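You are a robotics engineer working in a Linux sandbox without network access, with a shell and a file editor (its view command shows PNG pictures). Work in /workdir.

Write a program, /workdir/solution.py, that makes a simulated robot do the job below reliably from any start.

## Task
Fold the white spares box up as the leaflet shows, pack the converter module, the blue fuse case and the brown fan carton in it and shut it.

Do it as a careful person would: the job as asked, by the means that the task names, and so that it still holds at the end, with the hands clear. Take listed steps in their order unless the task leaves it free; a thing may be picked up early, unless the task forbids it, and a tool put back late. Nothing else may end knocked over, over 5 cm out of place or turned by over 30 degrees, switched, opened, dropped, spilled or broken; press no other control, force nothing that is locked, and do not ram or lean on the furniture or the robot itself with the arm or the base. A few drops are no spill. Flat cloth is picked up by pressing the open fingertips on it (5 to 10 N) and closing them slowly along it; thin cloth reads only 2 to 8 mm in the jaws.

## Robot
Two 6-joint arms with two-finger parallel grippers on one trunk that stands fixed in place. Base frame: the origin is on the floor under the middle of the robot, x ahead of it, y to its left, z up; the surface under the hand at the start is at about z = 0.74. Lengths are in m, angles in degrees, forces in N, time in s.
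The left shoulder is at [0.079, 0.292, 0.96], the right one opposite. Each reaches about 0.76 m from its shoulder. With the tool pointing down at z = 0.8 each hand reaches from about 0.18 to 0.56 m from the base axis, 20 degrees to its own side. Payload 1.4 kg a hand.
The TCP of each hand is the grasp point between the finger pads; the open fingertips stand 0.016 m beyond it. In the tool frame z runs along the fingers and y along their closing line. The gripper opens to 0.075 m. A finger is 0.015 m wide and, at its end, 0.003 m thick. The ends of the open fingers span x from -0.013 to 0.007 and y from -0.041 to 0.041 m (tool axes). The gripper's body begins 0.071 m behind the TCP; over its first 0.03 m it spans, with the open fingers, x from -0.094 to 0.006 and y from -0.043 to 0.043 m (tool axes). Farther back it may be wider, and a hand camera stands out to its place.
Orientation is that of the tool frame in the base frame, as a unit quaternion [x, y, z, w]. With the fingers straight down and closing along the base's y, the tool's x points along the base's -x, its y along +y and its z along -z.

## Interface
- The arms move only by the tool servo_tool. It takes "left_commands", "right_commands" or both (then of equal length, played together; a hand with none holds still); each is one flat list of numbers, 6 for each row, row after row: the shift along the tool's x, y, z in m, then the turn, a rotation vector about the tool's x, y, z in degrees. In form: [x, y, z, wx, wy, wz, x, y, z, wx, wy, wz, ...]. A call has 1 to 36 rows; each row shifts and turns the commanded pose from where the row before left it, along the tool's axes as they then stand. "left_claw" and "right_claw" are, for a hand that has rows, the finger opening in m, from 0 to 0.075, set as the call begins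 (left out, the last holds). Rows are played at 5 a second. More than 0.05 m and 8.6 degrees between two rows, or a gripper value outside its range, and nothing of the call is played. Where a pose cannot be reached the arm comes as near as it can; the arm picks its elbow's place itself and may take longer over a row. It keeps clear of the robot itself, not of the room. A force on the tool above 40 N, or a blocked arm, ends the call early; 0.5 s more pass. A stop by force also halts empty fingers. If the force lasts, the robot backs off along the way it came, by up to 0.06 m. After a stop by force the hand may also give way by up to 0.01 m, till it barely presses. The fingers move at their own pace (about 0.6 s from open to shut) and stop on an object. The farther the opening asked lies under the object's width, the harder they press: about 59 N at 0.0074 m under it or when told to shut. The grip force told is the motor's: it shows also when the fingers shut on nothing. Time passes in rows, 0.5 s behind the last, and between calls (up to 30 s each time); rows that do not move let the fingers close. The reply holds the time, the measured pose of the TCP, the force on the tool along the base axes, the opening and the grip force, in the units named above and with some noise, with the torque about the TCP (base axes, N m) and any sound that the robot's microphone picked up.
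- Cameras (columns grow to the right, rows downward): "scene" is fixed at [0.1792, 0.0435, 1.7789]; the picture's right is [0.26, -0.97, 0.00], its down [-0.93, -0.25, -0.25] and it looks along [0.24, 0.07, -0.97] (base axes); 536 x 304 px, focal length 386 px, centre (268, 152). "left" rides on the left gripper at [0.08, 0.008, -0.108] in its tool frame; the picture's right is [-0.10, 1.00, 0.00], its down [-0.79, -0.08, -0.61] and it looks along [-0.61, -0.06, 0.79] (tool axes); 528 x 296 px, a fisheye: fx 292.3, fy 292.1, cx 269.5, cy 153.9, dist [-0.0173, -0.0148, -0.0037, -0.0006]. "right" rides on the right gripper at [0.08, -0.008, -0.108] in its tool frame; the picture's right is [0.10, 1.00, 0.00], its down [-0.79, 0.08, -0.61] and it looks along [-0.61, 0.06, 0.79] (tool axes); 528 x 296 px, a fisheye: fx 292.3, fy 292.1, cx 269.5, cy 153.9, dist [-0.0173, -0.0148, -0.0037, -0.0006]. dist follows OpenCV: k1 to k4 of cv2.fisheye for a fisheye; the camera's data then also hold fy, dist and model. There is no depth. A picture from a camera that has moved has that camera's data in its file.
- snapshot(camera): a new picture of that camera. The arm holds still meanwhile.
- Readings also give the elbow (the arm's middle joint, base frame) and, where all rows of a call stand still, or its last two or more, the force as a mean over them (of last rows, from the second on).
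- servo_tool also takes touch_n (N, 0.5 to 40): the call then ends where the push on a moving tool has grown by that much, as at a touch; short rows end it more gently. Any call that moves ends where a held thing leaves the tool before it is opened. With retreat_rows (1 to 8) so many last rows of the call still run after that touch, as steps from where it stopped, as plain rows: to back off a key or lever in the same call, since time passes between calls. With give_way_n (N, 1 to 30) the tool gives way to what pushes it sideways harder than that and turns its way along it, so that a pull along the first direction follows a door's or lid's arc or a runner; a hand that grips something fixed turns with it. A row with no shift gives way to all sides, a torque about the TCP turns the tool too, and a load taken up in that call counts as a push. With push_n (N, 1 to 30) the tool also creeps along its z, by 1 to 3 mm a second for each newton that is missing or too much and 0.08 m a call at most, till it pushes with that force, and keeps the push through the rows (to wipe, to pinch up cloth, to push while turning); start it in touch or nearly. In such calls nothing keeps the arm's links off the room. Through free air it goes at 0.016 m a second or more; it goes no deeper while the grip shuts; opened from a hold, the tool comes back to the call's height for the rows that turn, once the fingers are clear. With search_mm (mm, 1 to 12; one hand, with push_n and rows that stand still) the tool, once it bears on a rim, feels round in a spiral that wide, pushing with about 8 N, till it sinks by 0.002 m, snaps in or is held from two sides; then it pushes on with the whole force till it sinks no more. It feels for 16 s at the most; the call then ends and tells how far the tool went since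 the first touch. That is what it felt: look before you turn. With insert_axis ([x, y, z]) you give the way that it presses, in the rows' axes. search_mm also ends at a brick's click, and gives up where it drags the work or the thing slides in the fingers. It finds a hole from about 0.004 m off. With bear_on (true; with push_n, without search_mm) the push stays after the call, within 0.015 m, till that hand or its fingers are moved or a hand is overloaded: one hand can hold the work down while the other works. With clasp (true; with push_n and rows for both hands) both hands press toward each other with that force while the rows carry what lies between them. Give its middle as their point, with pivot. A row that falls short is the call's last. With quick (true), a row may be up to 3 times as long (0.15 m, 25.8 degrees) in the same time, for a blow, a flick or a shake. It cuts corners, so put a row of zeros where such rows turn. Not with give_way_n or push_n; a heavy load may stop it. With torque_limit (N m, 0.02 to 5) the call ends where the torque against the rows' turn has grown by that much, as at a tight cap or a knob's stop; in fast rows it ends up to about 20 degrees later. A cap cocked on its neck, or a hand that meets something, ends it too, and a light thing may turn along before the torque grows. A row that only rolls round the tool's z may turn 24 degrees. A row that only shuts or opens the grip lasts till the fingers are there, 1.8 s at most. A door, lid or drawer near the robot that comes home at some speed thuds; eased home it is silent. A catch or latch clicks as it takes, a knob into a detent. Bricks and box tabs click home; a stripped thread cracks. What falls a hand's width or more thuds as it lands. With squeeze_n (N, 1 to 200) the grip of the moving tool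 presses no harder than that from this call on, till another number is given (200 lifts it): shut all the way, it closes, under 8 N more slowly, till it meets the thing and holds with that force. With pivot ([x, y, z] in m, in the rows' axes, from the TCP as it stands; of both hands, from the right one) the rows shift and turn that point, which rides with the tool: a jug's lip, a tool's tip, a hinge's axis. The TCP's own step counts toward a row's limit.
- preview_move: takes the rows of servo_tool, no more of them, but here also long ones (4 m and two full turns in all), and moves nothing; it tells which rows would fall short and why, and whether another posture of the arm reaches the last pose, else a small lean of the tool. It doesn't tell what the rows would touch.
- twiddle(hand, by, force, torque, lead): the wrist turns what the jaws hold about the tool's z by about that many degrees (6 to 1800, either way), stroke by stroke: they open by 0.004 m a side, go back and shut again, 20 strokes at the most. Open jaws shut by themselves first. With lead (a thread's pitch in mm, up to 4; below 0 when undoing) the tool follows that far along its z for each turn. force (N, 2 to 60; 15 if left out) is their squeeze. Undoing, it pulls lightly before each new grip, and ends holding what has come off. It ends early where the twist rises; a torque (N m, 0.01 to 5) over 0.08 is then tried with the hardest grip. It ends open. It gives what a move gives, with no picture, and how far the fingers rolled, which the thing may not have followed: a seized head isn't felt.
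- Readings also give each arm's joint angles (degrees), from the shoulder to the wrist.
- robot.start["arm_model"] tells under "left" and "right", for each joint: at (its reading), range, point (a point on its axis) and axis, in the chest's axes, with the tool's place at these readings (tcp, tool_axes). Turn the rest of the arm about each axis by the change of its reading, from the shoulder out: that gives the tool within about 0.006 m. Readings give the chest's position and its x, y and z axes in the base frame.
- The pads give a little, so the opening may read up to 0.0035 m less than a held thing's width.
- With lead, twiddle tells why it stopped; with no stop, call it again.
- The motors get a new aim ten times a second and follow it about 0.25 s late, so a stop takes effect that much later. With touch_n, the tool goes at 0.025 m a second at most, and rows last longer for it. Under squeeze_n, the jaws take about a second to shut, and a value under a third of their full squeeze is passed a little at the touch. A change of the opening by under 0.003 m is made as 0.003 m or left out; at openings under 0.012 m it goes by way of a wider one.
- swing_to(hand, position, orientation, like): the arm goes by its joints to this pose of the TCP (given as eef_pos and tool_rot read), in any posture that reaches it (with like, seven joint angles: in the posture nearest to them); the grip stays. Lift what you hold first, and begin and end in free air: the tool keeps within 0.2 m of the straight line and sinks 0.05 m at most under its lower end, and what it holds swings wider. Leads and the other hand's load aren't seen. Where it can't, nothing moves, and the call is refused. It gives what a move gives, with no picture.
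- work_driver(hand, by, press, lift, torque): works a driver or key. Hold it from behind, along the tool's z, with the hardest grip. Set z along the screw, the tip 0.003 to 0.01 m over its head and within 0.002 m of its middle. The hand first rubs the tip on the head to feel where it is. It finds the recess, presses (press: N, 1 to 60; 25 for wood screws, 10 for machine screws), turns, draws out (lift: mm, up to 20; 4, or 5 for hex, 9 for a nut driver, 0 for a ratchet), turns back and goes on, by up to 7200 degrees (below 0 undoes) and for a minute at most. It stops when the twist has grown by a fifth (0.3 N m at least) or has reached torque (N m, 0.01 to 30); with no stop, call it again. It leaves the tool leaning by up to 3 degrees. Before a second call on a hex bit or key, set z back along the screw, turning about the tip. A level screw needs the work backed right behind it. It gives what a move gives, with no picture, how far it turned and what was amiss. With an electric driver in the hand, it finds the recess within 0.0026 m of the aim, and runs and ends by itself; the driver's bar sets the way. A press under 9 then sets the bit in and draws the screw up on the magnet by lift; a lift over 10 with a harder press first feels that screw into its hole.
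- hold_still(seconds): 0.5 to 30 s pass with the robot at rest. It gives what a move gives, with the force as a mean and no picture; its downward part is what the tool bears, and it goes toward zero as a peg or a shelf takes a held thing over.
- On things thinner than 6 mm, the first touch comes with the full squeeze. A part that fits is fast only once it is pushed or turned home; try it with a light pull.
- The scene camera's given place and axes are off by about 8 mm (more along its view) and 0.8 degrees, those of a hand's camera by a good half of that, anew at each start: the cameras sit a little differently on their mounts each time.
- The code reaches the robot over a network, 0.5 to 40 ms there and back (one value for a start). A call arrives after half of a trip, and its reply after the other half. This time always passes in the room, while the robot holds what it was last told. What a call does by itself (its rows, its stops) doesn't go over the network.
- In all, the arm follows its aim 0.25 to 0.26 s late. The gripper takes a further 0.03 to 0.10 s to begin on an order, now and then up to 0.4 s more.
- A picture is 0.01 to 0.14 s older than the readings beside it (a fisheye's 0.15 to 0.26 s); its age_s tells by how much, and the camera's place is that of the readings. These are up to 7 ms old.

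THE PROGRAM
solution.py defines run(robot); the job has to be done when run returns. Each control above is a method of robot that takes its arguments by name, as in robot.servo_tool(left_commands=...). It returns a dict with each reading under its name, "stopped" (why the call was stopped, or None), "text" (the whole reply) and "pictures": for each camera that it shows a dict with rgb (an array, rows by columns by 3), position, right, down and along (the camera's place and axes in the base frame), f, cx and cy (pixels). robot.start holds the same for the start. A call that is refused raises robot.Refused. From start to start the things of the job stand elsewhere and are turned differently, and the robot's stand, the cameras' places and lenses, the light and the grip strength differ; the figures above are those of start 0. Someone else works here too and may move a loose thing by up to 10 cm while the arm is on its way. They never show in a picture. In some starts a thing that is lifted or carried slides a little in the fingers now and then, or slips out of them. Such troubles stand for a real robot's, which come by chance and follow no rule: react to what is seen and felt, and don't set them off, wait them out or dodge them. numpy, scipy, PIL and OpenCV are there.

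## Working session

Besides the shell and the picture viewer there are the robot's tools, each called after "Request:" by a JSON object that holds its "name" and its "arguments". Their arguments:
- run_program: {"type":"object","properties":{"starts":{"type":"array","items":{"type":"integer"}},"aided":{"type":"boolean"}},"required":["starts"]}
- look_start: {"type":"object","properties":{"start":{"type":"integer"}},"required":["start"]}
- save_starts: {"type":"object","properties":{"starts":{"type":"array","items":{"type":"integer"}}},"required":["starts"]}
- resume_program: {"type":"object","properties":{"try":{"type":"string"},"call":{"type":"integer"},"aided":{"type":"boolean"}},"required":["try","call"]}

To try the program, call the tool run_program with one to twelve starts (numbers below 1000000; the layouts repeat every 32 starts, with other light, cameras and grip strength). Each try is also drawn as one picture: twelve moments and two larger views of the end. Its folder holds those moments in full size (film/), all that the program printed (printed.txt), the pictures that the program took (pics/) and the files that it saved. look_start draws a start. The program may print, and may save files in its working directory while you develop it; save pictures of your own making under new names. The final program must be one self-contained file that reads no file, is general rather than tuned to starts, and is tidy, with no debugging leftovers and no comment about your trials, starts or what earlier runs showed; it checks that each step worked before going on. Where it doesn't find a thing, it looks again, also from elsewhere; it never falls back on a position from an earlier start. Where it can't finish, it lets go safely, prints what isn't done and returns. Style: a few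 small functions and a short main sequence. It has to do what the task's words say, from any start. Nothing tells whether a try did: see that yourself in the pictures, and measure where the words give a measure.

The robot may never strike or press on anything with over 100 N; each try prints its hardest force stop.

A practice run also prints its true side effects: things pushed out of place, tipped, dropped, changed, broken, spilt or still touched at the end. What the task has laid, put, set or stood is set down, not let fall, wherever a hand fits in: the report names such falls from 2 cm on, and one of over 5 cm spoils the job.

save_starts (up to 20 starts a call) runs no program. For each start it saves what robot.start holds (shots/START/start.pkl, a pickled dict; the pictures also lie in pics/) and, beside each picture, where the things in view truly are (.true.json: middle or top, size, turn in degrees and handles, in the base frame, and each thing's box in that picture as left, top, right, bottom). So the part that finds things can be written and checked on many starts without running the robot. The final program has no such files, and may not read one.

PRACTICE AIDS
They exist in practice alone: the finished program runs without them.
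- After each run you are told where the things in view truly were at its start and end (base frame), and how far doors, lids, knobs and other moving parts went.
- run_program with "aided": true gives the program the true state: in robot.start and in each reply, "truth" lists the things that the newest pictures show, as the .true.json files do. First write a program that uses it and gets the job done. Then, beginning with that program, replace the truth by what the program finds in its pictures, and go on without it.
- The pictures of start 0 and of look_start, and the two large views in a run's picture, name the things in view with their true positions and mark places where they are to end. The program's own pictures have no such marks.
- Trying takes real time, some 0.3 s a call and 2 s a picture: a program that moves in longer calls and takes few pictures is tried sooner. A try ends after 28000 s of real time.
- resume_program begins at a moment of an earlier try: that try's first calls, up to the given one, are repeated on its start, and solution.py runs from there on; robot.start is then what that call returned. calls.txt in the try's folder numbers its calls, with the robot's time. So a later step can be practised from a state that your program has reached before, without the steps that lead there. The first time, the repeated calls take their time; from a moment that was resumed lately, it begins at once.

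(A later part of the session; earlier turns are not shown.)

```bash
cd /workdir; cat src/e_move.py src/f_fold.py
```

```text
# ---------------------------------------------------------------- sliding the box about

STANCES = [(camera, lean) for lean in (0, 20, -20, 35, -32, 45, 55, 62) for camera in (180, 90, -90, -135, 135)]

# Edges to turn the box by: the crease that has to be flat, a point of the edge, the way to push.
TURNING_EDGES = [(name, np.array([sx * x, y, 0]), np.array([sx * way[0], way[1], 0]))
                 for sx, s in ((1, '+'), (-1, '-'))
                 for name, x, y, way in (('inner', 97, -167, -X), ('flap', 88, 305, -X),
                                         ('wing' + s, 143, 230, -X), ('side' + s, 125, -139, Y))]
MASS_CENTRE, GYRATION = 50 * Y, 140.0   # of the blank


def stroke(hand, start, end, press, stances=STANCES):
    """Press the shut fingers on a point and draw them along to another; tells whether the arm reaches that far."""
    def way(stance):
        camera, lean = stance
        return [tip_at(p, pointing(outward + camera, lean, outward)) for p in np.linspace(start, end, 4)]

    outward = hand.radial((start + end) / 2)
    stance = hand.choose(stances, way)
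    if stance is None:
        return False
    first, *rest = way(stance)
    hand.travel(raised(first, 50), gap=0)
    hand.settle(raised(first, 12), within=4)
    hand.go(first, press=press, step=5)
    hand.go(*rest, press=press, step=12)
    lead = np.zeros(3)
    for _ in range(3):
        lag = (end - apply(hand.pose, FINGERTIP)) * (1, 1, 0)
        if 4 < np.linalg.norm(lag) < 70:
            lead += 0.8 * lag
            hand.go(pose(lead) @ rest[-1], press=press, step=12)
    hand.lift(60, gap=0)
    return True


def crowding(rig, places, margin=10):
    """How much the box, at these places (x, y, yaw), would crowd the leaflet, the parts and the table's edge."""
    outline = carried(folded(rig.angles), OWNER, RIM)[::3]
    parts = [part.pose[:3, 3] for part in rig.parts if part.pose is not None]
    total = 0.0
    for place in places:
        rim = apply(on_table(*place), outline)
        total += 5 * max(0, rim[:, 0].max() + margin - rig.table.far)
        total += 5 * max(0, rig.table.edge + 25 + margin - rim[:, 0].mean())
        total += sum(max(0, 45 + margin - np.linalg.norm(rim - part, axis=1).min()) for part in parts)
    return total


def pushes(rig, frame, turn):
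    """The strokes on an edge that begin a turn of the box, each with the pose it leaves; the freest first."""
    found = []
    for name, point, way in TURNING_EDGES:
        lever = np.cross(point - MASS_CENTRE, way)[2]
        after = frame @ turn_about(MASS_CENTRE + np.cross(Z, way) * GYRATION ** 2 / lever, Z, np.clip(turn, -25, 25))
        start, end = apply(frame, point - 20 * way), apply(after, point - 3 * way)
        within = all(rig.table.bears(p) and 160 < rig.left.distance(p) < 675 for p in (start, end))
        if within and apply(after, MASS_CENTRE)[0] > rig.table.edge + 55 and lever * turn > 0 and rig.angles[name] < 4:
            found.append((crowding(rig, [place_of(after)], 35) - abs(lever) / 10, start, end, after))
    return [push[1:] for push in sorted(found, key=lambda push: push[0])]


def plan_turn(rig, here, goal):
    """The freest spot at which to turn the box on its way to a goal, and by how much."""
    def cost(plan):
        spot, turn = plan
        route = np.array([here, [*spot, here[2]], [*spot, here[2] + turn], [*goal[:2], here[2] + turn]])
        length = np.abs(np.diff(route, axis=0)).sum() + 2000 * (not pushes(rig, on_table(*route[1]), turn))
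        return crowding(rig, np.linspace(route[:-1], route[1:], 5).reshape(-1, 3), 30) + length

    least = wrap(goal[2] - here[2])
    xs = np.arange(max(310, rig.table.edge + 70), max(470, rig.table.edge + 170), 30)
    spots = [here[:2], *itertools.product(xs, (190, 240, 290))]
    return min(itertools.product(spots, (least, least - 360 * np.sign(least))), key=cost)


def turn_box(rig, turn):
    """Push on an edge far from the box's middle, so that it turns; tells whether one was in reach."""
    for start, end, after in pushes(rig, rig.frame, turn):
        if stroke(rig.left, start, end, 3.5, STANCES[:20]):
            rig.frame = after
            return True
    return False


def slide_box(rig, spot):
    """Press a finger on the floor and draw the box to a spot."""
    move = np.r_[spot - rig.frame[:2, 3], 0]
    aside = np.clip(420 - rig.frame[0, 3] - move[0] / 2, -45, 45 if rig.angles['side+'] < 4 else 10)
    start = rig.frame[:3, 3] + CARD * Z + aside * X
    if not stroke(rig.left, start, start + 1.1 * move, 5, STANCES[:15]):
        raise Trouble('the box is out of reach')
    rig.frame = pose(move) @ rig.frame


def carry_box(rig, goal):
    """Pinch the rolled front wall and slide the box by it."""
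    def grip(lean):
        return tip_at([-10, -78, 32], pointing(180, lean))

    hand, there = rig.left, on_table(*goal)
    lean = hand.choose((0, 15, -15, 30), lambda a: [raised(T @ grip(a), z) for T in (rig.frame, there) for z in (0, 90)])
    if lean is None:
        return slide_box(rig, goal[:2])
    hand.travel(raised(rig.frame @ grip(lean), 60), 45)
    hand.settle(raised(rig.frame @ grip(lean), 35), within=3)
    hand.settle(rig.frame @ grip(lean), within=3, step=15)
    hand.go(rig.frame @ grip(lean), gap=0, squeeze=25, still=4)
    hand.settle(there @ grip(lean), within=3, step=15, turn=4)
    hand.go(hand.pose, gap=40, still=2)
    hand.lift(70)
    rig.frame = there


def shift_box(rig, x, y, slack=1.0):
    """Bring the box to a place, its lid to the left; a little short of it or askew if the leaflet is near."""
    places = [np.array([x - back, y, yaw]) for back in (0, 8, 16, 30, 50) for yaw in (0, 5, 9)]
    goal = min(places, key=lambda place: crowding(rig, [place]) + x - place[0] + place[2] / 2)
    for _ in range(24):
        here = place_of(rig.frame)
        askew = abs(wrap(goal[2] - here[2])) > 5 * slack
        if not askew and np.all(np.abs(goal - here)[:2] < slack * np.array([10, 15])):
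            return
        if rig.angles['front'] == LOCKED:
            carry_box(rig, goal)
        elif askew:
            spot, turn = plan_turn(rig, here, goal)
            if np.hypot(*(here[:2] - spot)) > 25 or not turn_box(rig, turn):
                slide_box(rig, np.array(spot))
        else:
            slide_box(rig, goal[:2])
        slack *= 1.05
        rig.inspect(rig.left)
    raise Trouble("the box doesn't slide to where it can be worked")


# ---------------------------------------------------------------- moving the parts

FAR_SPOT = np.array([640, 130, TABLE])


def look_for(rig, part):
    """Find a part from near by; if it isn't where it was, search the table and the box for it."""
    def found(spot, around, distance, reach):
        hand = rig.hand_for(spot)
        beyond = spot + rot(Z, hand.radial(spot) + around) @ X * 40
        return hand.view(beyond, around, distance) and part.find(hand.photo(), spot, reach)

    last = [] if part.pose is None else [part.pose[:3, 3]]
    for around, spot in itertools.product((0, 50, -50), [*last, *PART_SPOTS, rig.frame[:3, 3], FAR_SPOT]):
        if found(spot, around, 290, 260):
            if np.linalg.norm(part.pose[:3, 3] - spot) < 25 or found(part.pose[:3, 3], around, 270, 50):
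                return
    raise Trouble(f'the {part.name} is not to be found')


def free_spot(rig, part, nearest, farthest):
    """A place near a part that is in easy reach, out of the box's way and apart from the other parts."""
    cells, here = grid(Table.XS, Table.YS, TABLE), part.pose[:3, 3]
    reach = rig.right.distance(cells)
    score = 3 * np.minimum(rig.table.inland, 55) - np.linalg.norm(cells - here, axis=2) / 8
    for other in rig.parts:
        if other is not part and other.pose is not None:
            apart = np.linalg.norm(np.linspace(here, cells, 6)[1:] - other.pose[:3, 3], axis=3)
            score += np.minimum(apart.min(axis=0), 85) + np.minimum(apart[-1], 110)
    score[(reach > farthest) | (reach < nearest) | (cells[..., 0] < 290) | (cells[..., 1] > -120)] = -np.inf
    return cells.reshape(-1, 3)[score.argmax()]


def drag(rig, part, spot):
    """Press a finger on a part and draw it to a spot, or as far that way as the arm can."""
    here = part.pose[:3, 3]
    hand, ahead = rig.hand_for(here), unit(spot - here)
    finger = part.size[2] * Z + ahead * (7 if hand.distance(here) < 600 else -3)
    for end in (spot, (here + spot) / 2, here + 40 * ahead):
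        if stroke(hand, here + finger, end + finger, 5):
            part.pose = pose(end - here) @ part.pose
            return
    raise Trouble(f'the {part.name} is out of reach')


def gather_parts(rig):
    """Draw the parts that are in the box's way or too far off to free spots."""
    def astray(part):
        return part.pose[1, 3] > -95 or rig.right.distance(part.pose[:3, 3]) > 535

    for part in rig.parts:
        if part.pose is None:
            look_for(rig, part)
    for _ in range(9):
        strays = [part for part in rig.parts if astray(part)]
        if not strays:
            return rig.right.park()
        part = min(strays, key=lambda p: p.pose[0, 3] + 2 * p.pose[1, 3])
        look_for(rig, part)
        if astray(part):
            drag(rig, part, free_spot(rig, part, 320, 505))
            look_for(rig, part)
    raise Trouble("the parts can't be cleared out of the box's way")


def make_room(rig):
    rig.inspect(rig.left)
    shift_box(rig, max(380, rig.table.edge + 55), 250)
    gather_parts(rig)
    rig.inspect(rig.left)


# ---------------------------------------------------------------- sides, wings and flap

# Where each crease is worked: a point on it, the bearings of its panel and of the camera, the panel's length.
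CREASES = {'side+': ((101.5, 0), 0, 90, 53.5), 'side-': ((-101.5, 0), 180, 90, 53.5),
           'wing+': ((97, 225), 0, 90, 45), 'wing-': ((-97, 225), 180, 90, 45),
           'flap': ((0, 287.5), 90, 180, 46.7)}


def section(hand, origin, outward, camera, way, leans=(0, 10, -10), finger='inner'):
    """The section across a crease in which the hand gets through some way points most easily."""
    cuts = [Section(hand, origin, outward, camera + turn, lean, finger) for turn in (0, 180) for lean in leans]
    cut = hand.choose(cuts, lambda c: [c.pose(*point) for point in way])
    if cut is None:
        raise Trouble(f'the {hand.name} hand does not reach the crease')
    return cut


def straddle(cut, inward, height, tilt=0):
    """Bring the open fingers down on both sides of a panel whose edge stands that high."""
    cut.settle((inward, height + 13, OPEN, tilt), gap=OPEN)
    if height > 8:
        cut.follow((inward, 10, OPEN, tilt), step=16)


def ratchet(cut, length, angle, squeeze, seconds):
    """Raise a panel a little: hold its crease down with one finger, catch its edge with the other, and tilt."""
    edge = length * cos(angle) + 1.5 * sin(angle)
    inward, tilt = min(68 - edge, 22), -4.5 if angle < 6 else 0
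    gap = inward + edge - 1
    straddle(cut, inward, length * sin(angle), tilt)
    cut.go((inward, 3, OPEN, tilt, 3), step=5)
    cut.go((inward - 2, 3, gap, tilt, 3), gap=gap, still=1)
    for press in (19, 15, 12):
        cut.go((inward + 2, 3, gap, tilt, press))
        if cut.go((inward + 2, 3, gap - 3, tilt, press), gap=0, squeeze=squeeze, still=4):
            break
    gap = max(cut.hand.gap, 17)
    cut.go((inward - 6, 3, gap - 6, 18, 19), (inward - 12, 3, gap - 14, 36, 19), turn=5, still=2)
    if cut.hand.gap > 2:
        cut.hand.rig.wait(seconds)
    gap = min(cut.hand.gap + 10, OPEN)
    cut.go((inward - 12, 3, gap, 36, 9), gap=gap, still=1)
    cut.go((inward - 12, 3, OPEN, 25, 5), gap=OPEN, still=1)
    cut.go((inward - 12, 3, OPEN, 0, 2), (inward - 10, 60, OPEN, 0))


def overfold(cut, length, angle, flat):
    """Close the fingers on a half raised panel till it lies far over, so that it springs back to about upright."""
    inward = min(52 if flat else 46, 70 - length * cos(angle) - 1.5 * sin(angle))
    press = 15 if flat else 22
    closing = [(inward + 8, 5), (inward + 6, 17), (inward + 2, 28), (40, 28), (34, 28), (29, 27)]
    closing += [(27, 18), (26, 12)] if flat else [(25.5, 26)]
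    straddle(cut, inward, length * sin(angle))
    cut.go((inward + 3, 3, OPEN, 0, 3), step=5)
    cut.go((inward + 5, 3, OPEN, 3, press))
    for gap, tilt in closing:
        cut.go((inward + 5, 3, gap, tilt, press), gap=gap, squeeze=200 if gap > 28 else 12, still=1)
        if gap < 32 and cut.hand.read('grasp_force') > 3:
            break
    cut.hand.rig.wait(30)
    for gap, tilt in [(29, 25)] * flat + [(36, 28), (50, 28), (62, 19), (OPEN, 5)]:
        cut.go((inward, 3, gap, tilt, 0.6 * press), gap=gap)
    cut.go((inward, 3, OPEN, 0), (inward, 70, OPEN, 0))


def fold_up(rig, name, least, x, y):
    """With the box at a place, fold a side, a wing or the flap until it stays at that angle or more."""
    origin, outward, camera, length = CREASES[name]
    above, slack = (25, 85, OPEN, 0), 1.0
    for _ in range(14):
        angle = rig.angles[name]
        if angle >= least:
            return
        shift_box(rig, x, y, slack)
        cut = section(rig.left, origin, outward, camera, [above, (18, 3, OPEN, -5), (6, 3, 45, 36), (50, 3, 30, 28)])
        cut.hover(*above)
        if angle < 50:
            ratchet(cut, length, angle, 10 if 6 <= angle <= 30 else 15, 20)
        else:
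            overfold(cut, length, angle, least > 85)
        cut.review((30, 120, OPEN, 0), (name, max(0, angle - 15), min(angle + 50, 110)))
        slack = 1.8
    raise Trouble(f"the box's {name} doesn't stay up")


def fold_sides(rig):
    fold_up(rig, 'side+', 80, max(380, rig.table.edge + 55), 250)
    fold_up(rig, 'side-', 80, np.clip(rig.table.edge + 125, 420, 490), 250)


def crease_lid(rig):
    fold_up(rig, 'wing+', 90, max(385, rig.table.edge + 55), 50)
    fold_up(rig, 'wing-', 90, np.clip(rig.table.edge + 125, 415, 488), 50)
    fold_up(rig, 'flap', 78, max(415, rig.table.edge + 70), 50)


# ---------------------------------------------------------------- the ears

def fold_ear(rig, sx, sy):
    """Pinch an ear and twist it far inward, so that it springs back to lie across the box.

    The front ears are left more spring: bearing against the wall, they don't get in the way of its roll.
    """
    def at(angle, up=33, out=0):
        along = np.array([-sx * sin(angle), sy * cos(angle), 0])
        normal = np.array([sx * cos(angle), sy * sin(angle), 0])
        side = pose([101.5 * sx, 0, CARD / 2], rot(sx * Y, 6 * min(1, angle / 69)))
        point = np.array([0, 78.2 * sy, up]) + 44 * along + out * normal
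        return rig.frame @ side @ tip_at(point, pointing(bearing(sx * along)))

    hand, name = rig.left, ('front' if sy < 0 else 'back') + ' ear' + ('+' if sx > 0 else '-')
    rest = 69 if sy < 0 else 84
    for _ in range(4):
        start = rig.angles[name]
        if start >= rest - 8:
            return
        aside = 12 * cos(start)
        hand.travel(at(start, 85, aside), 55)
        rig.look(hand)
        hand.settle(at(start, out=aside), step=15)
        hand.go(at(start), gap=0, still=4)
        hand.go(*map(at, np.linspace(start, rest + 58, 25)[1:]))
        rig.wait(30)
        hand.go(*map(at, rest + np.array([43, 28, 11, 4])))
        hand.go(at(rest + 4), gap=30, still=2)
        hand.go(at(rest + 4, 95), still=2)
        if not rig.see(hand.photo(), [(name, 0, 100)]):
            rig.inspect(hand, (name, 0, 100))
    raise Trouble(f"the box's {name} doesn't stay in")


def hold_down(rig, spot, lean, toward, camera, press):
    """Hold the box with the right hand; the bearings count from the way out from its shoulder."""
    outward = rig.right.radial(apply(rig.frame, [*spot, 0])) - place_of(rig.frame)[2]
    rig.right.press_on(tip_at([*spot, CARD], pointing(outward + camera, lean, outward + toward)), press)


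def fold_ears(rig):
    shift_box(rig, max(400, rig.table.edge + 55), 270)
    rig.left.park()
    for sx, spot, lean, camera in ((1, (-35, -178), 30, 90), (-1, (80, -178), 47, 140)):
        hold_down(rig, spot, lean, 25, camera, 10)
        fold_ear(rig, sx, 1)
        fold_ear(rig, sx, -1)
        rig.right.lift(80)
        rig.left.park()
    rig.right.park()
    rig.inspect(rig.left)
```

```bash
cd /workdir; cat src/g_front.py src/h_pack.py src/z_main.py
```

```text
# ---------------------------------------------------------------- the front wall and its roll

WEDGE = -58   # the tilt of the tool that gets one finger under a low panel


FRONT_CREASE, TOP_CREASE = (0, CARD / 2), (-53, CARD / 2)   # as (inward, up) from the front crease, lying flat


def lift_inner_edge(rig):
    """Crease the inner wall a little, so that a finger gets under its edge."""
    cut = Section(rig.left, (-10, -134.5), -90, 180, 20)
    for _ in range(3):
        cut.hover(25, 90, OPEN, 0)
        ratchet(cut, 58.8, 0, 13, 1)
        cut.review((25, 110, OPEN, 0), ('inner', 0, 30))
        if rig.angles['inner'] >= 5:
            return
    raise Trouble("the inner wall's edge doesn't come off the table")


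def hold_floor(rig):
    rig.left.press_on(tip_at([-10, 35, CARD], pointing(180, 15, -90)), 22)


def wedge_under(cut):
    """Slide the outer finger under the inner wall's raised edge."""
    cut.hover(-128, 70, OPEN, WEDGE)
    cut.settle((-128, 12, OPEN, WEDGE))
    cut.follow((-120, 4, OPEN, WEDGE), (-102, 3, OPEN, WEDGE), step=5)


def draw_out(cut, *way):
    """Stop pushing and back the hand away from the front panel."""
    cut.hand.trim = np.zeros(6)
    cut.go(*[(inward, up, cut.hand.gap, WEDGE) for inward, up in way])


def crease_front(rig, cut):
    """Lift the whole front panel, so that its wall stays a little off the table."""
    hold_floor(rig)
    wedge_under(cut)
    cut.swing(FRONT_CREASE, 92, 68, OPEN, WEDGE)
    rig.wait(10)
    draw_out(cut, (-70, 60), (-135, 55), (-190, 80))
    rig.angles.update(front=32.0, top=9.0, inner=5.0)


def crease_top(rig, cut):
    """With the front wall held flat, turn the rest far over; unless that crease is the softer, the roll jams."""
    rig.left.press_on(tip_at([-20, -114, CARD], pointing(180, 36, -90)), 22)
    rig.angles.update(front=0.0)
    wedge_under(cut)
    cut.follow((-90, 5, 50, WEDGE))
    cut.swing(TOP_CREASE, 36, 112, 32, WEDGE)
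    rig.wait(30)
    draw_out(cut, (-60, 36), (-85, 25), (-135, 55), (-190, 80))
    rig.left.lift(70)
    rig.angles.update(front=10.0, top=58.0, inner=5.0)


def raise_front(cut):
    """Push the front wall upright with the outer finger."""
    cut.hand.travel(cut.pose(-150, 60, OPEN, WEDGE))
    cut.settle((-85, 12, OPEN, WEDGE))
    cut.follow((-62, 5, OPEN, WEDGE), (-45, 7, OPEN, WEDGE))
    cut.swing(FRONT_CREASE, 42, 86, OPEN, WEDGE)
    cut.hand.rig.wait(20)


def roll_over(cut):
    """While the outer finger keeps the wall upright, the inner one turns the inner wall over the ears and down."""
    cut.follow((-4, 40, 65, -45), (-4, 35, 56, -32), (-4, 30, 50, -19), (-4, 25, 41, -8), step=12)
    cut.follow((-3, 20, 29, -4), (-3, 17, 18, -3), again=2)


def pinch_home(cut):
    """Pinch the two walls together low down and rock the fingers, so that the tabs work into their slots."""
    hand = cut.hand
    hand.trim = np.zeros(6)
    cut.go((11, 16, 15, 0, 6), gap=15, still=2)
    cut.go((8.4, 16, 10, 0, 6), gap=0, squeeze=28, still=6)
    pinched = hand.pose
    for press in (3, 10, 18, 18, 18):
        if hand.rig.clicks < 2:
            hand.go(*[pinched @ turn_about(8 * Z, Y, angle) for angle in [10, -10] * 3 + [0]], press=press)
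    hand.go(pinched, still=2)
    hand.go(pinched, gap=36, still=3)
    hand.lift(90)


def front_stands(rig):
    """Whether the front wall has stayed up: no card shows over the table just outside it."""
    before, ears = dict(rig.angles, front=50.0, top=56.0, inner=30.0), branch('front ear+') + branch('front ear-')
    rig.angles.update({name: LOCKED for name in NAMES if name.startswith(('front', 'top', 'inner', 'side'))})
    rig.loose = branch('front') + ears
    rig.inspect(rig.left, at=(0, -70, 0))
    pixels = rig.picture.project(apply(rig.frame, grid(np.arange(-80, 81, 4), [-98, -102, -106], 48)))
    kinds = map_coordinates(rig.picture.kinds(1.0), [pixels[..., 1], pixels[..., 0]], order=0)
    if kinds[rig.picture.shows(pixels)].mean() < -0.5:
        rig.loose = ears
        return True
    rig.angles, rig.loose = before, branch('front')
    return False


def press_roll(rig):
    """Press the top of the rolled wall with both open fingers, till both tabs have clicked."""
    for y in (-77, -74.5, -79.5):
        rig.left.press_on(tip_at([0, y, 57], pointing(90, 3)), 22, OPEN, tip_at([0, -55, 160], pointing(90, -12)))
        rig.wait(12)
        rig.left.lift(70, still=2)
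        if rig.clicks >= 2:
            return


def look_from_front(rig):
    rig.right.travel(rig.frame @ tip_at([-75, -130, 165], pointing(180, 15, 110)), OPEN)
    return rig.look(rig.right)


def roll_front(rig):
    rig.loose = branch('front')
    for _ in range(4):
        hold_floor(rig)
        look_from_front(rig)
        outer, inner = (Section(rig.right, (-10, -81.5), -90, 180, 20, finger) for finger in ('outer', 'inner'))
        rig.clicks = 0
        raise_front(outer)
        roll_over(outer)
        pinch_home(inner)
        if front_stands(rig):
            press_roll(rig)
            if front_stands(rig):
                return
    raise Trouble("the front wall's tabs don't catch")


def fold_front(rig):
    shift_box(rig, max(400, rig.table.edge + 55), 176)
    lift_inner_edge(rig)
    cut = Section(rig.right, (-10, -81.5), -90, 180, 20, 'outer')
    crease_front(rig, cut)
    crease_top(rig, cut)
    roll_front(rig)


# ---------------------------------------------------------------- packing

SLOTS = [(-35, 35), (-35, -24), (48, -8)]   # each part's place in the box
OVER_WALL = 76   # how far a part is lifted to clear the walls


def side_grip(camera, lean):
    """The tool's pose, from the middle of a part's underside, that grips it across the camera's bearing."""
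    return tip_at([0, 0, 6], pointing(camera, lean), (6.5 * np.sign(lean), 0, TIP))


def holds(hand, part):
    return hand.laden and hand.gap < part.size[1] + 5


def pick_up(rig, part, leans):
    """Grip a part with one of these leans of the tool and lift it a little; gives the lean."""
    hand, lookout = rig.right, pose([15, 0, -80])
    options = [(camera, lean) for lean in leans for camera in range(0, 360, part.symmetry)]
    for _ in range(6):
        look_for(rig, part)
        seen = part.pose
        option = hand.choose(options, lambda o: [seen @ side_grip(*o) @ T for T in (np.eye(4), lookout)])
        if not option:
            drag(rig, part, free_spot(rig, part, 390, 450))
            continue
        hand.travel(seen @ side_grip(*option) @ lookout, OPEN, over=100)
        if part.find(hand.photo(), seen[:3, 3], 20) and np.abs(to_vector(inv(seen) @ part.pose)).max() < 15:
            grip = part.pose @ side_grip(*option)
            hand.settle(raised(grip, 22), gap=part.size[1] + 20)
            hand.go(grip, step=8)
            hand.go(grip, gap=0, squeeze=25, still=6)
            hand.go(raised(grip, 30), step=12)
            if holds(hand, part):
                return option[1]
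            hand.lift(50, gap=OPEN)
    raise Trouble(f"the {part.name} can't be picked up")


def put_in(rig, part, grip):
    """Carry a part over the front wall and set it down; one that is lost on the way is left where it is."""
    hand = rig.right
    hand.travel(raised(rig.frame @ grip, OVER_WALL), over=OVER_WALL + 22)
    if holds(hand, part):
        down = rig.look(hand) @ grip
        hand.settle(raised(down, OVER_WALL - 10))
        hand.settle(raised(down, 14), step=15)
        hand.go(down, press=2, step=5, still=1)
    hand.go(hand.pose, gap=hand.gap + 11, still=3)
    hand.lift(60)


def lies_at(rig, part, slot):
    """Whether one picture shows both the box and, at its place in it, the part."""
    rig.right.travel(rig.frame @ tip_at([-55, 0, 130], pointing(180, 10)), OPEN, over=120)
    place = apply(rig.look(rig.right), [*slot, 0])
    return part.find(rig.picture, place, 110) and np.abs((inv(rig.frame) @ part.pose)[:2, 3] - slot).max() < 12


def pack(rig, part, slot):
    """Put a part in its place in the box."""
    def grip(lean):
        return pose([*slot, CARD]) @ side_grip(180, lean)

    for _ in range(4):
        ease = {lean: rig.right.ease([raised(rig.frame @ grip(lean), z) for z in (0, 90)]) for lean in (14, 24, 29, 0)}
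        leans = [lean for lean in ease if ease[lean] > max(ease.values()) - 4]
        put_in(rig, part, grip(pick_up(rig, part, leans)))
        if lies_at(rig, part, slot):
            return
    raise Trouble(f"the {part.name} doesn't get to its place in the box")


def pack_parts(rig):
    for part, slot in zip(rig.parts, SLOTS):
        pack(rig, part, slot)


# ---------------------------------------------------------------- the lid

def raise_lid(rig):
    """Pinch the flap and swing the lid upright, while the other hand holds the floor down."""
    def at(angle, gap=3):
        tilt = 0.44 * angle
        return (-204 * cos(angle) + 20 * sin(tilt) + gap / 2 * cos(tilt),
                CARD / 2 + 204 * sin(angle) + 20 * cos(tilt) - gap / 2 * sin(tilt), gap, tilt)

    hold_down(rig, (0, -10), 20, 0, 90, 15)
    cut = section(rig.left, (0, 81.5), 90, 180, [at(angle) for angle in (0, 30, 60, 90)], (25, 35, 15))
    inward, up, *_ = at(0, 40)
    cut.hover(inward, 110, 40, 0)
    cut.settle(at(0, 40), step=15)
    cut.go(at(0), gap=0, still=3)
    cut.go(*map(at, np.linspace(0, 90, 13)[1:]), step=15)
    rig.wait(25)
    cut.go(*map(at, (80, 71, 62)), step=15)
    cut.go(at(62, 50), gap=50, still=1)
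    inward, up, *_ = at(62, 50)
    cut.go((inward + 25, up + 65, 50, 15))
    rig.angles.update(back=29.0, lid=12.0, flap=63.0)
    rig.left.park()
    rig.right.lift(110)
    look_at_lid(rig)


def look_at_lid(rig):
    rig.inspect(rig.right, *[(name, rig.angles[name] - 18, rig.angles[name] + 18) for name in ('back', 'lid')],
                at=(0, 60, 50))


def swing_lid_over(pusher):
    """The left hand gets under the lid and pushes it over while the right keeps the box from sliding."""
    rig = pusher.hand.rig
    pusher.hover(120, 270, OPEN, 10)
    pusher.go((310, 260, OPEN, 30))
    before = look_from_front(rig)
    backstop = Section(rig.right, (0, 0), -90, 180, 20)
    backstop.go((-140, 120, 3, -30), (-97, 35, 3, -45), gap=0)
    backstop.settle((-88, 35, 3, -45))
    backstop.go((-85, 35, 3, -45))
    pusher.hand.travel(pusher.pose(310, 110, OPEN, 45))
    pusher.settle((295, 85, OPEN, 45), within=3)
    pusher.follow(*[(y, z, OPEN, 45) for y, z in ((180, 85), (120, 105), (100, 108), (62, 100), (45, 90))], step=20)
    pusher.follow((36, 86, OPEN, 45), again=1)
    pusher.hand.holding = rig.wait(20)
    rig.angles.update(back=LOCKED, lid=56.0)
    backstop.go((-135, 45, 3, -40), (-150, 110, 3, -20))
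    pusher.frame = pose((look_from_front(rig) - before)[:3, 3] * (1, 1, 0)) @ pusher.frame


def tuck_flap(pusher):
    """One finger lowers the lid while the other bends the flap under, behind the front wall.

    The left hand's lower finger backs the box meanwhile.
    """
    cut = Section(pusher.hand.rig.right, (0, 0), -90, 180, 20, 'outer')
    cut.go((-130, 170, OPEN, 0))
    cut.settle((-99, 152, OPEN, 0))
    cut.follow((-99, 112, OPEN, 0), step=15)
    cut.follow((-80, 100, OPEN, 0), again=2)
    pusher.follow((30, 98, OPEN, 45), again=2)
    cut.go((-64, 94, 66, -4), gap=66, step=5)
    cut.go((-50, 89, 58, -6), gap=58, step=5, still=2)
    cut.go((-53, 77, 58, -6), (-59, 68, 58, -6), step=3, still=2)


def press_lid(rig):
    """Let go of the flap and press the lid home."""
    cut = Section(rig.right, (0, 0), -90, 180, 20)
    cut.go((-3, 72, OPEN, 3), gap=OPEN, still=2)
    cut.hand.trim = np.zeros(6)
    cut.go((-12, 62, OPEN, 8, 6), (-20, 56, OPEN, 10, 12), step=4)
    rig.wait(30)


def sign_lies_level(rig):
    """Whether the last picture shows the lid's yellow warning sign where it is on a shut box."""
    cells = grid(np.arange(-90, 91), np.arange(-70, 71), 56)
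    r, g, b = rig.picture.colours(rig.picture.project(apply(rig.frame, cells)))
    sign = cells[(b < 0.58 * g) & (g > 0.8 * r) & (g > 0.4)]
    return len(sign) > 250 and np.linalg.norm(np.median(sign, axis=0)[:2] - (-56, -37)) < 8


def lid_is_shut(rig):
    sprung = dict(rig.angles, back=51.0, lid=50.0, flap=80.0)
    for around in (0, -50, 50):
        rig.angles = dict(sprung)
        rig.left.park()
        if rig.right.view(apply(rig.frame, [0, 0, 50]), around):
            rig.angles.update(back=LOCKED, lid=LOCKED, flap=LOCKED)
            if rig.see(rig.right.photo()) and sign_lies_level(rig):
                return True
    rig.angles, rig.loose = sprung, rig.loose + branch('back')
    rig.inspect(rig.right, at=(0, -30, 20))
    return False


def shut_lid(rig):
    for _ in range(3):
        pusher = Section(rig.left, (0, 0), -90, 180, 25, 'outer')
        swing_lid_over(pusher)
        tuck_flap(pusher)
        press_lid(rig)
        rig.left.holding, rig.left.trim = False, np.zeros(6)
        pusher.go((60, 110, OPEN, 45), (110, 170, OPEN, 45))
        rig.right.lift(110)
        if lid_is_shut(rig):
            return
    raise Trouble("the lid doesn't stay shut")


# ---------------------------------------------------------------- the job

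def let_go(rig):
    """Set down what a hand carries, open the fingers and draw both hands back."""
    for hand in rig.hands:
        with contextlib.suppress(Trouble, rig.robot.Refused):
            if hand.laden and hand is rig.right:
                lower = apply(hand.pose, FINGERTIP)[2] - TABLE - 6
                hand.go(raised(hand.pose, -lower), press=2, step=8)
            hand.go(hand.pose, gap=min(hand.gap + 15, OPEN), still=3)
            hand.lift(60)
            hand.park()


STEPS = [('finding the box and the parts', survey),
         ('making room', make_room),
         ('raising the sides', fold_sides),
         ('folding the ears in', fold_ears),
         ('rolling the front wall over', fold_front),
         ("creasing the lid's wings and flap", crease_lid),
         ('raising the lid', raise_lid),
         ('packing the parts', pack_parts),
         ('shutting the lid', shut_lid)]


def run(robot):
    rig = Rig(robot)
    for done, (_, step) in enumerate(STEPS):
        try:
            step(rig)
        except (Trouble, robot.Refused) as trouble:
            let_go(rig)
            print(f"Stopped: {trouble}. Not done: {', '.join(what for what, _ in STEPS[done:])}.")
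            return
    for hand in rig.hands:
        hand.park()
    print('The box is folded, packed and shut.')
```

```bash
cd /workdir; cat dev/full.py dev/wrap.py dev/bundle.py dev/t_pk.py dev/roll_test.py dev/sm.py; ls runs | tail -20
```

```text
exec(open('/workdir/dev/wrap.py').read())
def main(robot):
    rig=Rig(robot); steps(rig)
exec(open('/workdir/dev/lib.py').read())
import traceback
OUT=open('out.txt','w',buffering=1); _print=print
def print(*a): _print(*a,file=OUT)
TRUTH={}; LOG=[]; PICS=[]; N=[0]; FRESH=set(); T0=time.time(); VERB=[0]; CHEAT=[0]
def note(r):
    if r.get('truth') is not None: FRESH.clear()
    for t in r.get('truth') or []:
        k=SHORT.get(t['name'],t['name']); TRUTH[k]=t; FRESH.add(k)
def tang(keys=None,fresh=True): return ' '.join('%s %.0f'%(k,t['now']) for k,t in TRUTH.items() if 'now' in t and (k in keys.split() if keys else abs(t['now'])>1.5) and (k in FRESH or not fresh))
_call=Rig.call
def call(self,tool,**kw):
    r=_call(self,tool,**kw); N[0]+=1; note(r)
    st=r.get('stopped') or ' '.join(k+str(v)[:150] for k,v in r.items() if 'out of reach' in k)
    if st: print(N[0],'STOP',st.split(';')[0][:200],[f.name+':%d'%f.lineno for f in traceback.extract_stack()[-5:-2]])
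    if r.get('heard'): print(N[0],'HEARD',r['heard'])
    LOG.append(dict(n=N[0],tool=tool,kw={k:v for k,v in kw.items() if 'commands' not in k},r={k:v for k,v in r.items() if k not in('pictures','text','truth')},poses=[h.pose for h in self.hands],cmds=[h.command for h in self.hands],
        ang={k:t['now'] for k,t in TRUTH.items() if 'now' in t and k in FRESH},box=TRUTH.get('box'),frame=self.frame,by=[f.name for f in traceback.extract_stack()[-7:-1]]))
    if tool=='snapshot':
        c=kw['camera']; h={h.name:h for h in self.hands}.get(c)
        PICS.append(dict(n=N[0],cam=c,data=r['pictures'][c],camera=None if h is None else h.pose@h.mount,pose=None if h is None else h.pose,gap=h and h.gap,white=h and h.white,truth={k:TRUTH[k] for k in FRESH},frame=self.frame,angles=dict(self.angles)))
    return r
Rig.call=call
_fit=fit_box; FITS=[]
def fit_box(*a,**k):
    r=_fit(*a,**k); FITS.append(r); return r
_see=Rig.see
def see(self,picture,creases=(),**k):
    FITS.clear(); ok=_see(self,picture,creases,**k); PICS[-1].update(ok=ok,creases=creases,loose=self.loose,fit=(self.frame,dict(self.angles)) if ok else FITS[-1]); e=''; bad=not ok
    if 'box' in FRESH:
        d=to_vector(inv(tframe(TRUTH['box']))@self.frame); e='e'+str(np.round(d[[0,1,2,5]]).astype(int))
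        w=['%s %.0f/%.0f'%(ABB[n],a,TRUTH[ABB[n]]['now']) for n,a in self.angles.items() if ABB[n] in FRESH and (abs(a-TRUTH[ABB[n]]['now'])>9 or n in [c[0] for c in creases])]
        e+=' '+' '.join(w)
    else: e=' '.join('%s %.0f'%(ABB[c[0]],self.angles[c[0]]) for c in creases)
    if CHEAT[0] and ok:
        for n,a in list(self.angles.items()):
            if ABB[n] in FRESH and a!=0 and n not in('front','top','inner') and abs(a-TRUTH[ABB[n]]['now'])>7: self.angles[n]=TRUTH[ABB[n]]['now']; e+=' CHEAT '+ABB[n]; bad=True
    if bad or creases or VERB[0]: print(N[0],PICS[-1]['cam'][0],'see' if ok else 'MISS',[(f[2],round(float(f[3]),2)) for f in FITS[-(4 if bad else 1):]],np.round(place_of(self.frame)).astype(int),e)
    return ok
Rig.see=see
def save(rig,tag):
    robot=rig.robot; rig.robot=None; rd=rig.readings; rig.readings=None
    st=dict(rig={k:v for k,v in rig.__dict__.items() if k not in('left','right','hands','parts','table','picture')},table=rig.table and rig.table.__dict__,parts=[p.pose for p in rig.parts],hands=[{k:v for k,v in h.__dict__.items() if k not in('rig','arm')} for h in rig.hands],arms=[h.arm.__dict__ for h in rig.hands],n=N[0],truth=TRUTH)
    pickle.dump(st,open('state_%d.pkl'%N[0],'wb')); rig.robot=robot; rig.readings=rd
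    print('##',N[0],tag,'t=%.0f real %.0f'%(rd['clock'],time.time()-T0),tang(fresh=False))
def resumed(robot,*cands):
    for run,n in cands:
        L=pickle.load(open(glob.glob('/workdir/runs/%s*/log.pkl'%run)[0],'rb')); l=[l for l in L['log'] if l['n']==n][0]
        if 'clock' in l['r']: same=np.allclose(l['r']['left_eef_pos']+l['r']['right_eef_pos'],robot.start.get('left_eef_pos',[9]*3)+robot.start.get('right_eef_pos',[9]*3),atol=.0015)
        else:
            p=[p for p in L['pics'] if p['n']==n][0]; q=robot.start.get('pictures',{}).get(p['cam']); same=q is not None and np.allclose(p['data']['position'],q['position'],atol=.0015)
        if len(cands)==1 or same: print('resumed',run,n); return restore(robot,run,n)
    raise Exception('no state')
def restore(robot,run,n):
    st=pickle.load(open(glob.glob('/workdir/runs/%s*/state_%d.pkl'%(run,n))[0],'rb')); rig=Rig.__new__(Rig); rig.loose=[]; rig.clicks=0; rig.__dict__.update(st['rig']); rig.robot=robot; rig.hands=[]
    rig.table=Table.__new__(Table); rig.table.__dict__.update(st['table']); rig.parts=spare_parts()
    for p,T in zip(rig.parts,st['parts']): p.pose=T
    for d,a in zip(st['hands'],st['arms']):
        h=Hand.__new__(Hand); h.__dict__.update(d); h.rig=rig; h.arm=Arm.__new__(Arm); h.arm.__dict__.update(a); rig.hands.append(h)
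    rig.left,rig.right=rig.hands; N[0]=n; TRUTH.update(st['truth']); rig.readings=robot.start; note(robot.start)
    if 'clock' not in robot.start: rig.readings=[l['r'] for l in pickle.load(open(glob.glob('/workdir/runs/%s*/log.pkl'%run)[0],'rb'))['log'] if l['n']<=n and 'clock' in l['r']][-1]
    return rig
def dump():
    for p in PICS:
        p['data']=dict(p['data']); p['data']['rgb']=cv2.imencode('.png',p['data']['rgb'])[1]
    pickle.dump(dict(log=LOG,pics=PICS),open('log.pkl','wb'))
def parts(rig):
    o=[]
    for p in rig.parts:
        t=TRUTH.get(p.name); o.append('%s %s/%s'%(p.name.split()[0],None if p.pose is None else np.round(place_of(p.pose)),t and np.round([t['centre'][0]*1000,t['centre'][1]*1000,t['yaw']])))
    print(*o)
_drag=drag
def drag(rig,part,spot): print(N[0],'drag',part.name,np.round(part.pose[:2,3]),spot[:2]); _drag(rig,part,spot)
_slide=slide_box
def slide_box(rig,spot): print(N[0],'slide',np.round(place_of(rig.frame)),np.round(spot)); _slide(rig,spot)
_carry=carry_box
def carry_box(rig,g): print(N[0],'carry',np.round(place_of(rig.frame)),np.round(g)); _carry(rig,g)
_turn=turn_box
def turn_box(rig,d): a=place_of(rig.frame); r=_turn(rig,d); print(N[0],'turn',np.round(a),round(d),r,np.round(place_of(rig.frame))); return r

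def hook(name):
    f=globals()[name]
    def g(*a,**k):
        r=f(*a,**k); rig=a[0] if isinstance(a[0],Rig) else a[0].hand.rig; save(rig,name+('' if r is None else '=%s'%r)); return r
    globals()[name]=g
for name in('crease_top','raise_front','roll_over','pinch_home','press_roll','front_stands','swing_lid_over','tuck_flap','press_lid','lid_is_shut'): hook(name)
def steps(rig,first=0,last=99):
    for what,step in STEPS[first:last]:
        step(rig); save(rig,step.__name__)
        if step.__name__ in('survey','make_room','pack_parts'): parts(rig)
        if step.__name__=='survey': print('table',rig.table.edge,rig.table.far)
def run(robot):
    try: main(robot)
    except Trouble as t: print('TROUBLE',t)
    except Exception: print(traceback.format_exc())
    finally: dump()
from ortho import *
from scipy.optimize import least_squares
from scipy.ndimage import map_coordinates, gaussian_filter
L=pickle.load(open('runs/005_start0/log.pkl','rb'))
B=pose([0.415,0.133,0.74],rot([0,0,1],-4.85))
# half outline segments, white on the left of a->b
seg=np.array([[(0,-191.5),(33,-191.5)],[(41,-194),(69,-194)],[(77,-191.5),(93,-191.5)],[(95.7,-189),(99,-143)],[(107,-138),(141,-138)],[(144,-136),(152,-122)],[(153,-117),(153,-82)],[(155,-75),(155,75)],
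 [(153,82),(153,115)],[(152,120),(143,135)],[(140,137),(108,137)],[(108,145),(119,155)],[(121,157),(130,169)],[(132,173),(141,187)],[(143,193),(143,261)],[(140,265),(101,280.5)],[(91.5,291),(82.7,331)],[(79,334),(0,334)],
 [(72,-78),(40,-78)],[(40,-73.5),(72,-73.5)],[(99.5,84),(99.5,131)],[(104,131),(104,84)]],float)/1000
seg=seg[:20]
crease=np.array([[(-90,81.5),(90,81.5)],[(-90,134.7),(90,134.7)],[(-85,287.5),(85,287.5)],[(101.5,-70),(101.5,70)],[(-101.5,-70),(-101.5,70)],[(-30,-81.5),(30,-81.5)],[(97,150),(97,275)],[(-97,150),(-97,275)]])/1000
S=[]
for i,(a,b) in enumerate(seg):
    n=max(3,int(np.linalg.norm(b-a)/0.004)); d=unit(b-a)
    for t in np.linspace(0,1,n):
        p=a+(b-a)*t
        for m in (1,-1): S.append((i,t,p[0]*m,p[1],d[1]*m,-d[0]))
S=np.array(S); SI=S[:,0].astype(int)
def W(P): return np.c_[P,np.full(len(P),0.003)]@B[:3,:3].T+B[:3,3]
def D(x): return pose(x[:3],Rot.from_rotvec(x[3:]).as_matrix())
def pts(g): return S[:,2:4]+S[:,4:6]*(g[SI,0]*(1-S[:,1])+g[SI,1]*S[:,1])[:,None]
def meas(p,C,g,R):
    P=pts(g); u=project(p,C,W(P)); t=project(p,C,W(P+0.001*np.c_[-S[:,5],S[:,4]]))-u; o=project(p,C,W(P+0.001*S[:,4:6]))-u
    n=np.c_[t[:,1],-t[:,0]]; n/=np.linalg.norm(n,axis=1,keepdims=True)+1e-12; n*=np.sign((n*o).sum(1))[:,None]
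    k=np.arange(-R-3,R+3.01,0.5); U=u[:,None]+n[:,None]*k[None,:,None]
    im=p['rgb'].astype(float); f=lambda c:map_coordinates(im[:,:,c],[U[...,1],U[...,0]],order=1,cval=np.nan)
    b=f(2); r=f(0)
    gr=b[:,4:-8]-b[:,8:-4]; gr=np.nan_to_num(gr)
    sc=gr*np.exp(-0.5*(k[6:-6]/R/1.2)**2)
    j=np.clip(sc.argmax(1),1,gr.shape[1]-2); I=np.arange(len(j))
    a0,a1,a2=gr[I,j-1],gr[I,j],gr[I,j+1]; off=k[6+j]+0.5*np.clip(0.5*(a0-a2)/(a0-2*a1+a2-1e-9),-1,1)
    ok=(a1>35)&(b[I,j+1]>140)&(r[I,j+10]>b[I,j+10]*1.25)&(r[I,j+10]>85)
    return ok,u+n*off[:,None],n
pics=[p for p in L['pics'] if p['tag'] in('cal','shut','touch','clear')]
g=np.zeros((len(seg),2)); X=np.zeros((len(pics),6))
for i,p in enumerate(pics):
    if p['cam']=='left': X[i]=[-0.0047,0.0006,-0.0047,0.0301,0.0372,-0.0412]
    for R in (25,18,12,8,5,3):
        if p['cam']=='scene' and R>8: continue
        ok,m,n=meas(p,campose(p)@D(X[i]),g,R)
        X[i]=least_squares(lambda x:np.r_[((project(p,campose(p)@D(x),W(pts(g)[ok]))-m[ok])*n[ok]).sum(1),x[:3]*R*30,x[3:]*R*5],X[i],loss='cauchy',f_scale=R/4).x
for it in range(3):
    ms=[meas(p,campose(p)@D(x),g,2.5) for p,x in zip(pics,X)]
    def res(v):
        g=v[:len(seg)*2].reshape(-1,2); P=W(pts(g)); o=[g[7]*1e5,g.ravel()*100]; bias=v[-1]
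        for p,x,(ok,m,n) in zip(pics,v[len(seg)*2:-1].reshape(-1,6),ms):
            o.append(((project(p,campose(p)@D(x),P[ok])-m[ok])*n[ok]).sum(1)+bias); o.append(x[:3]*100)
        return np.concatenate(o)
    r=least_squares(res,np.r_[g.ravel(),X.ravel(),0],loss='soft_l1',f_scale=0.4,x_scale='jac',max_nfev=12); g=r.x[:len(seg)*2].reshape(-1,2); X=r.x[len(seg)*2:-1].reshape(-1,6)
    print(np.median(np.abs(r.fun)),r.x[-1])
for (a,b),gg in zip(seg,g):
    d=unit(b-a); n=np.array([d[1],-d[0]]); print(np.round((a+n*gg[0])*1000,1),np.round((b+n*gg[1])*1000,1))
ims=[]
for p,x,(ok,m,n) in zip(pics,X,ms):
    C=campose(p)@D(x); e=((project(p,C,W(pts(g)[ok]))-m[ok])*n[ok]).sum(1)
    if p['cam']=='scene': print('scene',x); continue
    E=C@inv(campose(p)); Tt=E@p['T']
    print(p['cam'][0],p['n'],ok.sum(),'%.2f'%np.median(np.abs(e)),'q',np.round(p['q']),'dtcp',np.round((Tt[:3,3]-p['T'][:3,3])*1000,1),'rot',np.round(np.degrees(Rot.from_matrix(E[:3,:3]).as_rotvec()),1))
    p['C']=C; ims.append(ortho(p,C,B,0.003).astype(float))
pickle.dump([p for p in pics if 'C' in p],open('v/cal.pkl','wb'))
A=np.array(ims); w=((A.max(3)>95)&(A.min(3)>20))[...,None]+1e-6
im=((A*w).sum(0)/w.sum(0)).astype(np.uint8)
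for a,b in crease: cv2.line(im,(int((a[1]+.22)*2500),int((a[0]+.18)*2500)),(int((a[1]*.7+b[1]*.3+.22)*2500),int((a[0]*.7+b[0]*.3+.18)*2500)),(0,0,255),1)
cv2.imwrite('v/o.png',im)
exec(open('/workdir/dev/lib.py').read())
for run in sys.argv[1:]:
  for f in sorted(glob.glob('/workdir/runs/%s*/log.pkl'%run)):
    L=pickle.load(open(f,'rb')); by={l['n']:l['by'] for l in L['log']}; last={}
    for p in L['pics']:
        t=p['truth']
        if 'box' not in t: continue
        for k in ('converter module','blue fuse case','brown fan carton'):
            if k in t:
                v=np.round(place_of(inv(tframe(t['box']))@tframe(t[k])))
                if abs(v[0])<110 and abs(v[1])<90 and np.abs(v-last.get(k,999)).max()>2: print(f.split('/')[-2],p['n'],k[:4],v,'z',round(t[k]['centre'][2]*1000)); last[k]=v
exec(open('/workdir/dev/wrap.py').read())
OFF=-6
def main(robot):
    rig=resumed(robot,('106_start20',562))
    rig.loose = branch('front')
    hold_floor(rig)
    look_from_front(rig)
    outer, inner = (Section(rig.right, (-10, -81.5+OFF), -90, 180, 20, finger) for finger in ('outer', 'inner'))
    rig.clicks = 0
    raise_front(outer)
    roll_over(outer)
    pinch_home(inner)
"""sm.py run [first last]: short summary of out.txt"""
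import sys,glob,re
a,b=(int(x) for x in sys.argv[2:4]) if len(sys.argv)>3 else (0,1e9)
for f in sorted(glob.glob('/workdir/runs/%s*/out.txt'%sys.argv[1])):
    o=[];last=None;n=0
    for l in open(f):
        l=l.strip(); m=re.match(r'(?:## )?(\d+) ',l)
        if m: n=int(m.group(1))
        if not a<=n<=b: continue
        if l.startswith('##'): w=l.split(); o.append('\n #%s %s %s'%(w[1],w[2],w[3])); last=None
        elif 'STOP' in l:
            why='F40' if 'force on' in l else 'blk' if 'blocked' in l else 'left' if 'held' in l or 'left the' in l else 'reach' if 'reach' in l else l[9:70]
            o.append('%d!%s(%s)'%(n,why,','.join(x for x in re.findall(r"'(\w+):",l) if x not in('go','play','act','wait'))))
        elif 'MISS' in l: o.append('%dMISS'%n)
        elif ' see ' in l:
            for k,e,t in re.findall(r'(\w+) (-?\d+)/(-?\d+)',l): o.append((k+':' if k!=last else '')+(t if abs(int(e)-int(t))<4 else '%s/%s@%d'%(e,t,n))); last=k
        elif ' slide ' in l: o.append('S')
        elif ' carry ' in l: o.append('C')
        elif ' turn ' in l: o.append('T')
        elif ' drag ' in l: o.append('D'+l.split()[2][:2])
        elif l.startswith(('conv','table')): pass
        else: o.append(l[:150])
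    print(f.split('/')[-2],' '.join(o))
102_start0
103_start0
104_start0
105_start6
106_start18
106_start20
106_start22
106_start23
106_start7
106_start9
107_start20
108_start20
109_start20
110_start20
111_start33
111_start39
111_start47
111_start52
111_start54
111_start55
```

```bash
cd /workdir; ls runs/111_start33 runs/111_start33/pics | head -30; tail -30 runs/111_start33/out.txt | cut -c1-250; tail -30 runs/111_start33/calls.txt | cut -c1-200
```

```text
runs/111_start33:
calls.txt
film
film.png
log.pkl
out.txt
pics
printed.txt
solution.py
state_1002.pkl
state_1026.pkl
state_31.pkl
state_336.pkl
state_429.pkl
state_539.pkl
state_58.pkl
state_581.pkl
state_595.pkl
state_605.pkl
state_611.pkl
state_649.pkl
state_665.pkl
state_674.pkl
state_682.pkl
state_692.pkl
state_694.pkl

runs/111_start33/pics:
000_left.json
000_left.png
## 665 roll_over t=1348 real 1497 iw 105 wt 70 fw 90 efL 90 efR 90 sL 88 sR 88 ebL 84 ebR 84
671 HEARD click, click
## 674 pinch_home t=1371 real 1523 iw 100 wt 80 fw 90 efL 90 efR 90 sL 89 sR 89 ebL 84 ebR 84
## 682 front_stands=True t=1384 real 1533 iw 100 wt 80 fw 90 efL 90 efR 90 sL 89 sR 89 ebL 84 ebR 84
## 692 press_roll t=1408 real 1549 iw 89 wt 90 fw 90 efL 90 efR 90 sL 89 sR 89 ebL 84 ebR 84
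## 694 front_stands=True t=1411 real 1551 iw 89 wt 90 fw 90 efL 90 efR 90 sL 89 sR 89 ebL 84 ebR 84
## 694 fold_front t=1411 real 1551 iw 89 wt 90 fw 90 efL 90 efR 90 sL 89 sR 89 ebL 84 ebR 84
694 carry [403. 188.  -1.] [385  50   0]
712 STOP stopped (left hand): the force on the tool passed its limit at 40 N (the readings are from after the stop) ['fold_up:1284', 'ratchet:1246', 'wait:852']
719 l see [(99, 0.91)] [389  52  -1] e[ 0  0 -1  0] wR 20/18
736 l see [(126, 0.92)] [383  49   0] e[-1  0 -1  0] wR 30/28
753 l see [(126, 0.93)] [380  46   2] e[ 0  1 -1  0] wR 36/35
770 l see [(116, 0.9)] [378  44   2] e[ 0  0 -1  0] wR 71/71
796 l see [(143, 0.81)] [378  45   3] e[ 1  3 -2  0] wR 97/96
796 carry [378.  45.   3.] [415  50   0]
822 l see [(123, 0.9)] [415  54  -1] e[-1  6 -2  0] wL 8/18
836 l see [(128, 0.93)] [419  51  -2] e[-1  5 -3  0] wL 27/26
853 l see [(128, 0.93)] [423  47  -3] e[-1  5 -3  0] wL 35/32
870 l see [(126, 0.92)] [425  44  -4] e[ 0  5 -4  0] wL 39/36
887 l see [(123, 0.92)] [422  45  -4] e[-1  5 -3  0] wL 75/74
913 l see [(170, 0.94)] [421  43  -4] e[-2  3 -2  0] wL 97/97
928 l see [(123, 0.88)] [427  28  -4] e[ 1 -3 -1 -1] fl 15/20
945 l see [(124, 0.88)] [425  20  -4] e[ 1 -2 -1  0] fl 30/31
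945 carry [425.  20.  -4.] [415  50   0]
978 l see [(133, 0.92)] [413  54   0] e[ 1 -2 -1  0] fl 72/74
1002 l see [(178, 0.94)] [413  57   0] e[1 1 0 0] fl 90/91
## 1002 crease_lid t=2078 real 2132 iw 91 wt 88 fw 90 efL 90 fl 91 wL 97 efR 90 sL 89 sR 89 ebL 83 wR 92 ebR 83
1026 r see [(212, 0.93)] [413  55   0] e[ 1  2 -3  1] bw 32/32
## 1026 raise_lid t=2146 real 2191 iw 90 wt 89 fw 90 efL 90 fl 62 wL 97 efR 90 sL 89 lid 6 sR 89 ebL 84 bw 32 wR 92 ebR 84
TROUBLE the converter module can't be picked up
1021 2133.1 s servo_tool
1022 2134.2 s servo_tool
1023 2137.9 s servo_tool
1024 2140.6 s servo_tool
1025 2145.8 s servo_tool
1026 2145.8 s snapshot
1027 2149.5 s servo_tool
1028 2149.5 s snapshot
1029 2154.7 s servo_tool
1030 2154.7 s snapshot
1031 2160.1 s servo_tool
1032 2160.1 s snapshot
1033 2165.5 s servo_tool
1034 2165.5 s snapshot
1035 2171.0 s servo_tool
1036 2171.0 s snapshot
1037 2176.3 s servo_tool
1038 2176.3 s snapshot
1039 2181.7 s servo_tool
1040 2181.7 s snapshot
1041 2187.0 s servo_tool
1042 2187.0 s snapshot
1043 2192.5 s servo_tool
1044 2192.5 s snapshot
1045 2197.7 s servo_tool
1046 2197.7 s snapshot
1047 2203.2 s servo_tool
1048 2203.2 s snapshot
1049 2208.4 s servo_tool
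1050 2208.4 s snapshot
```

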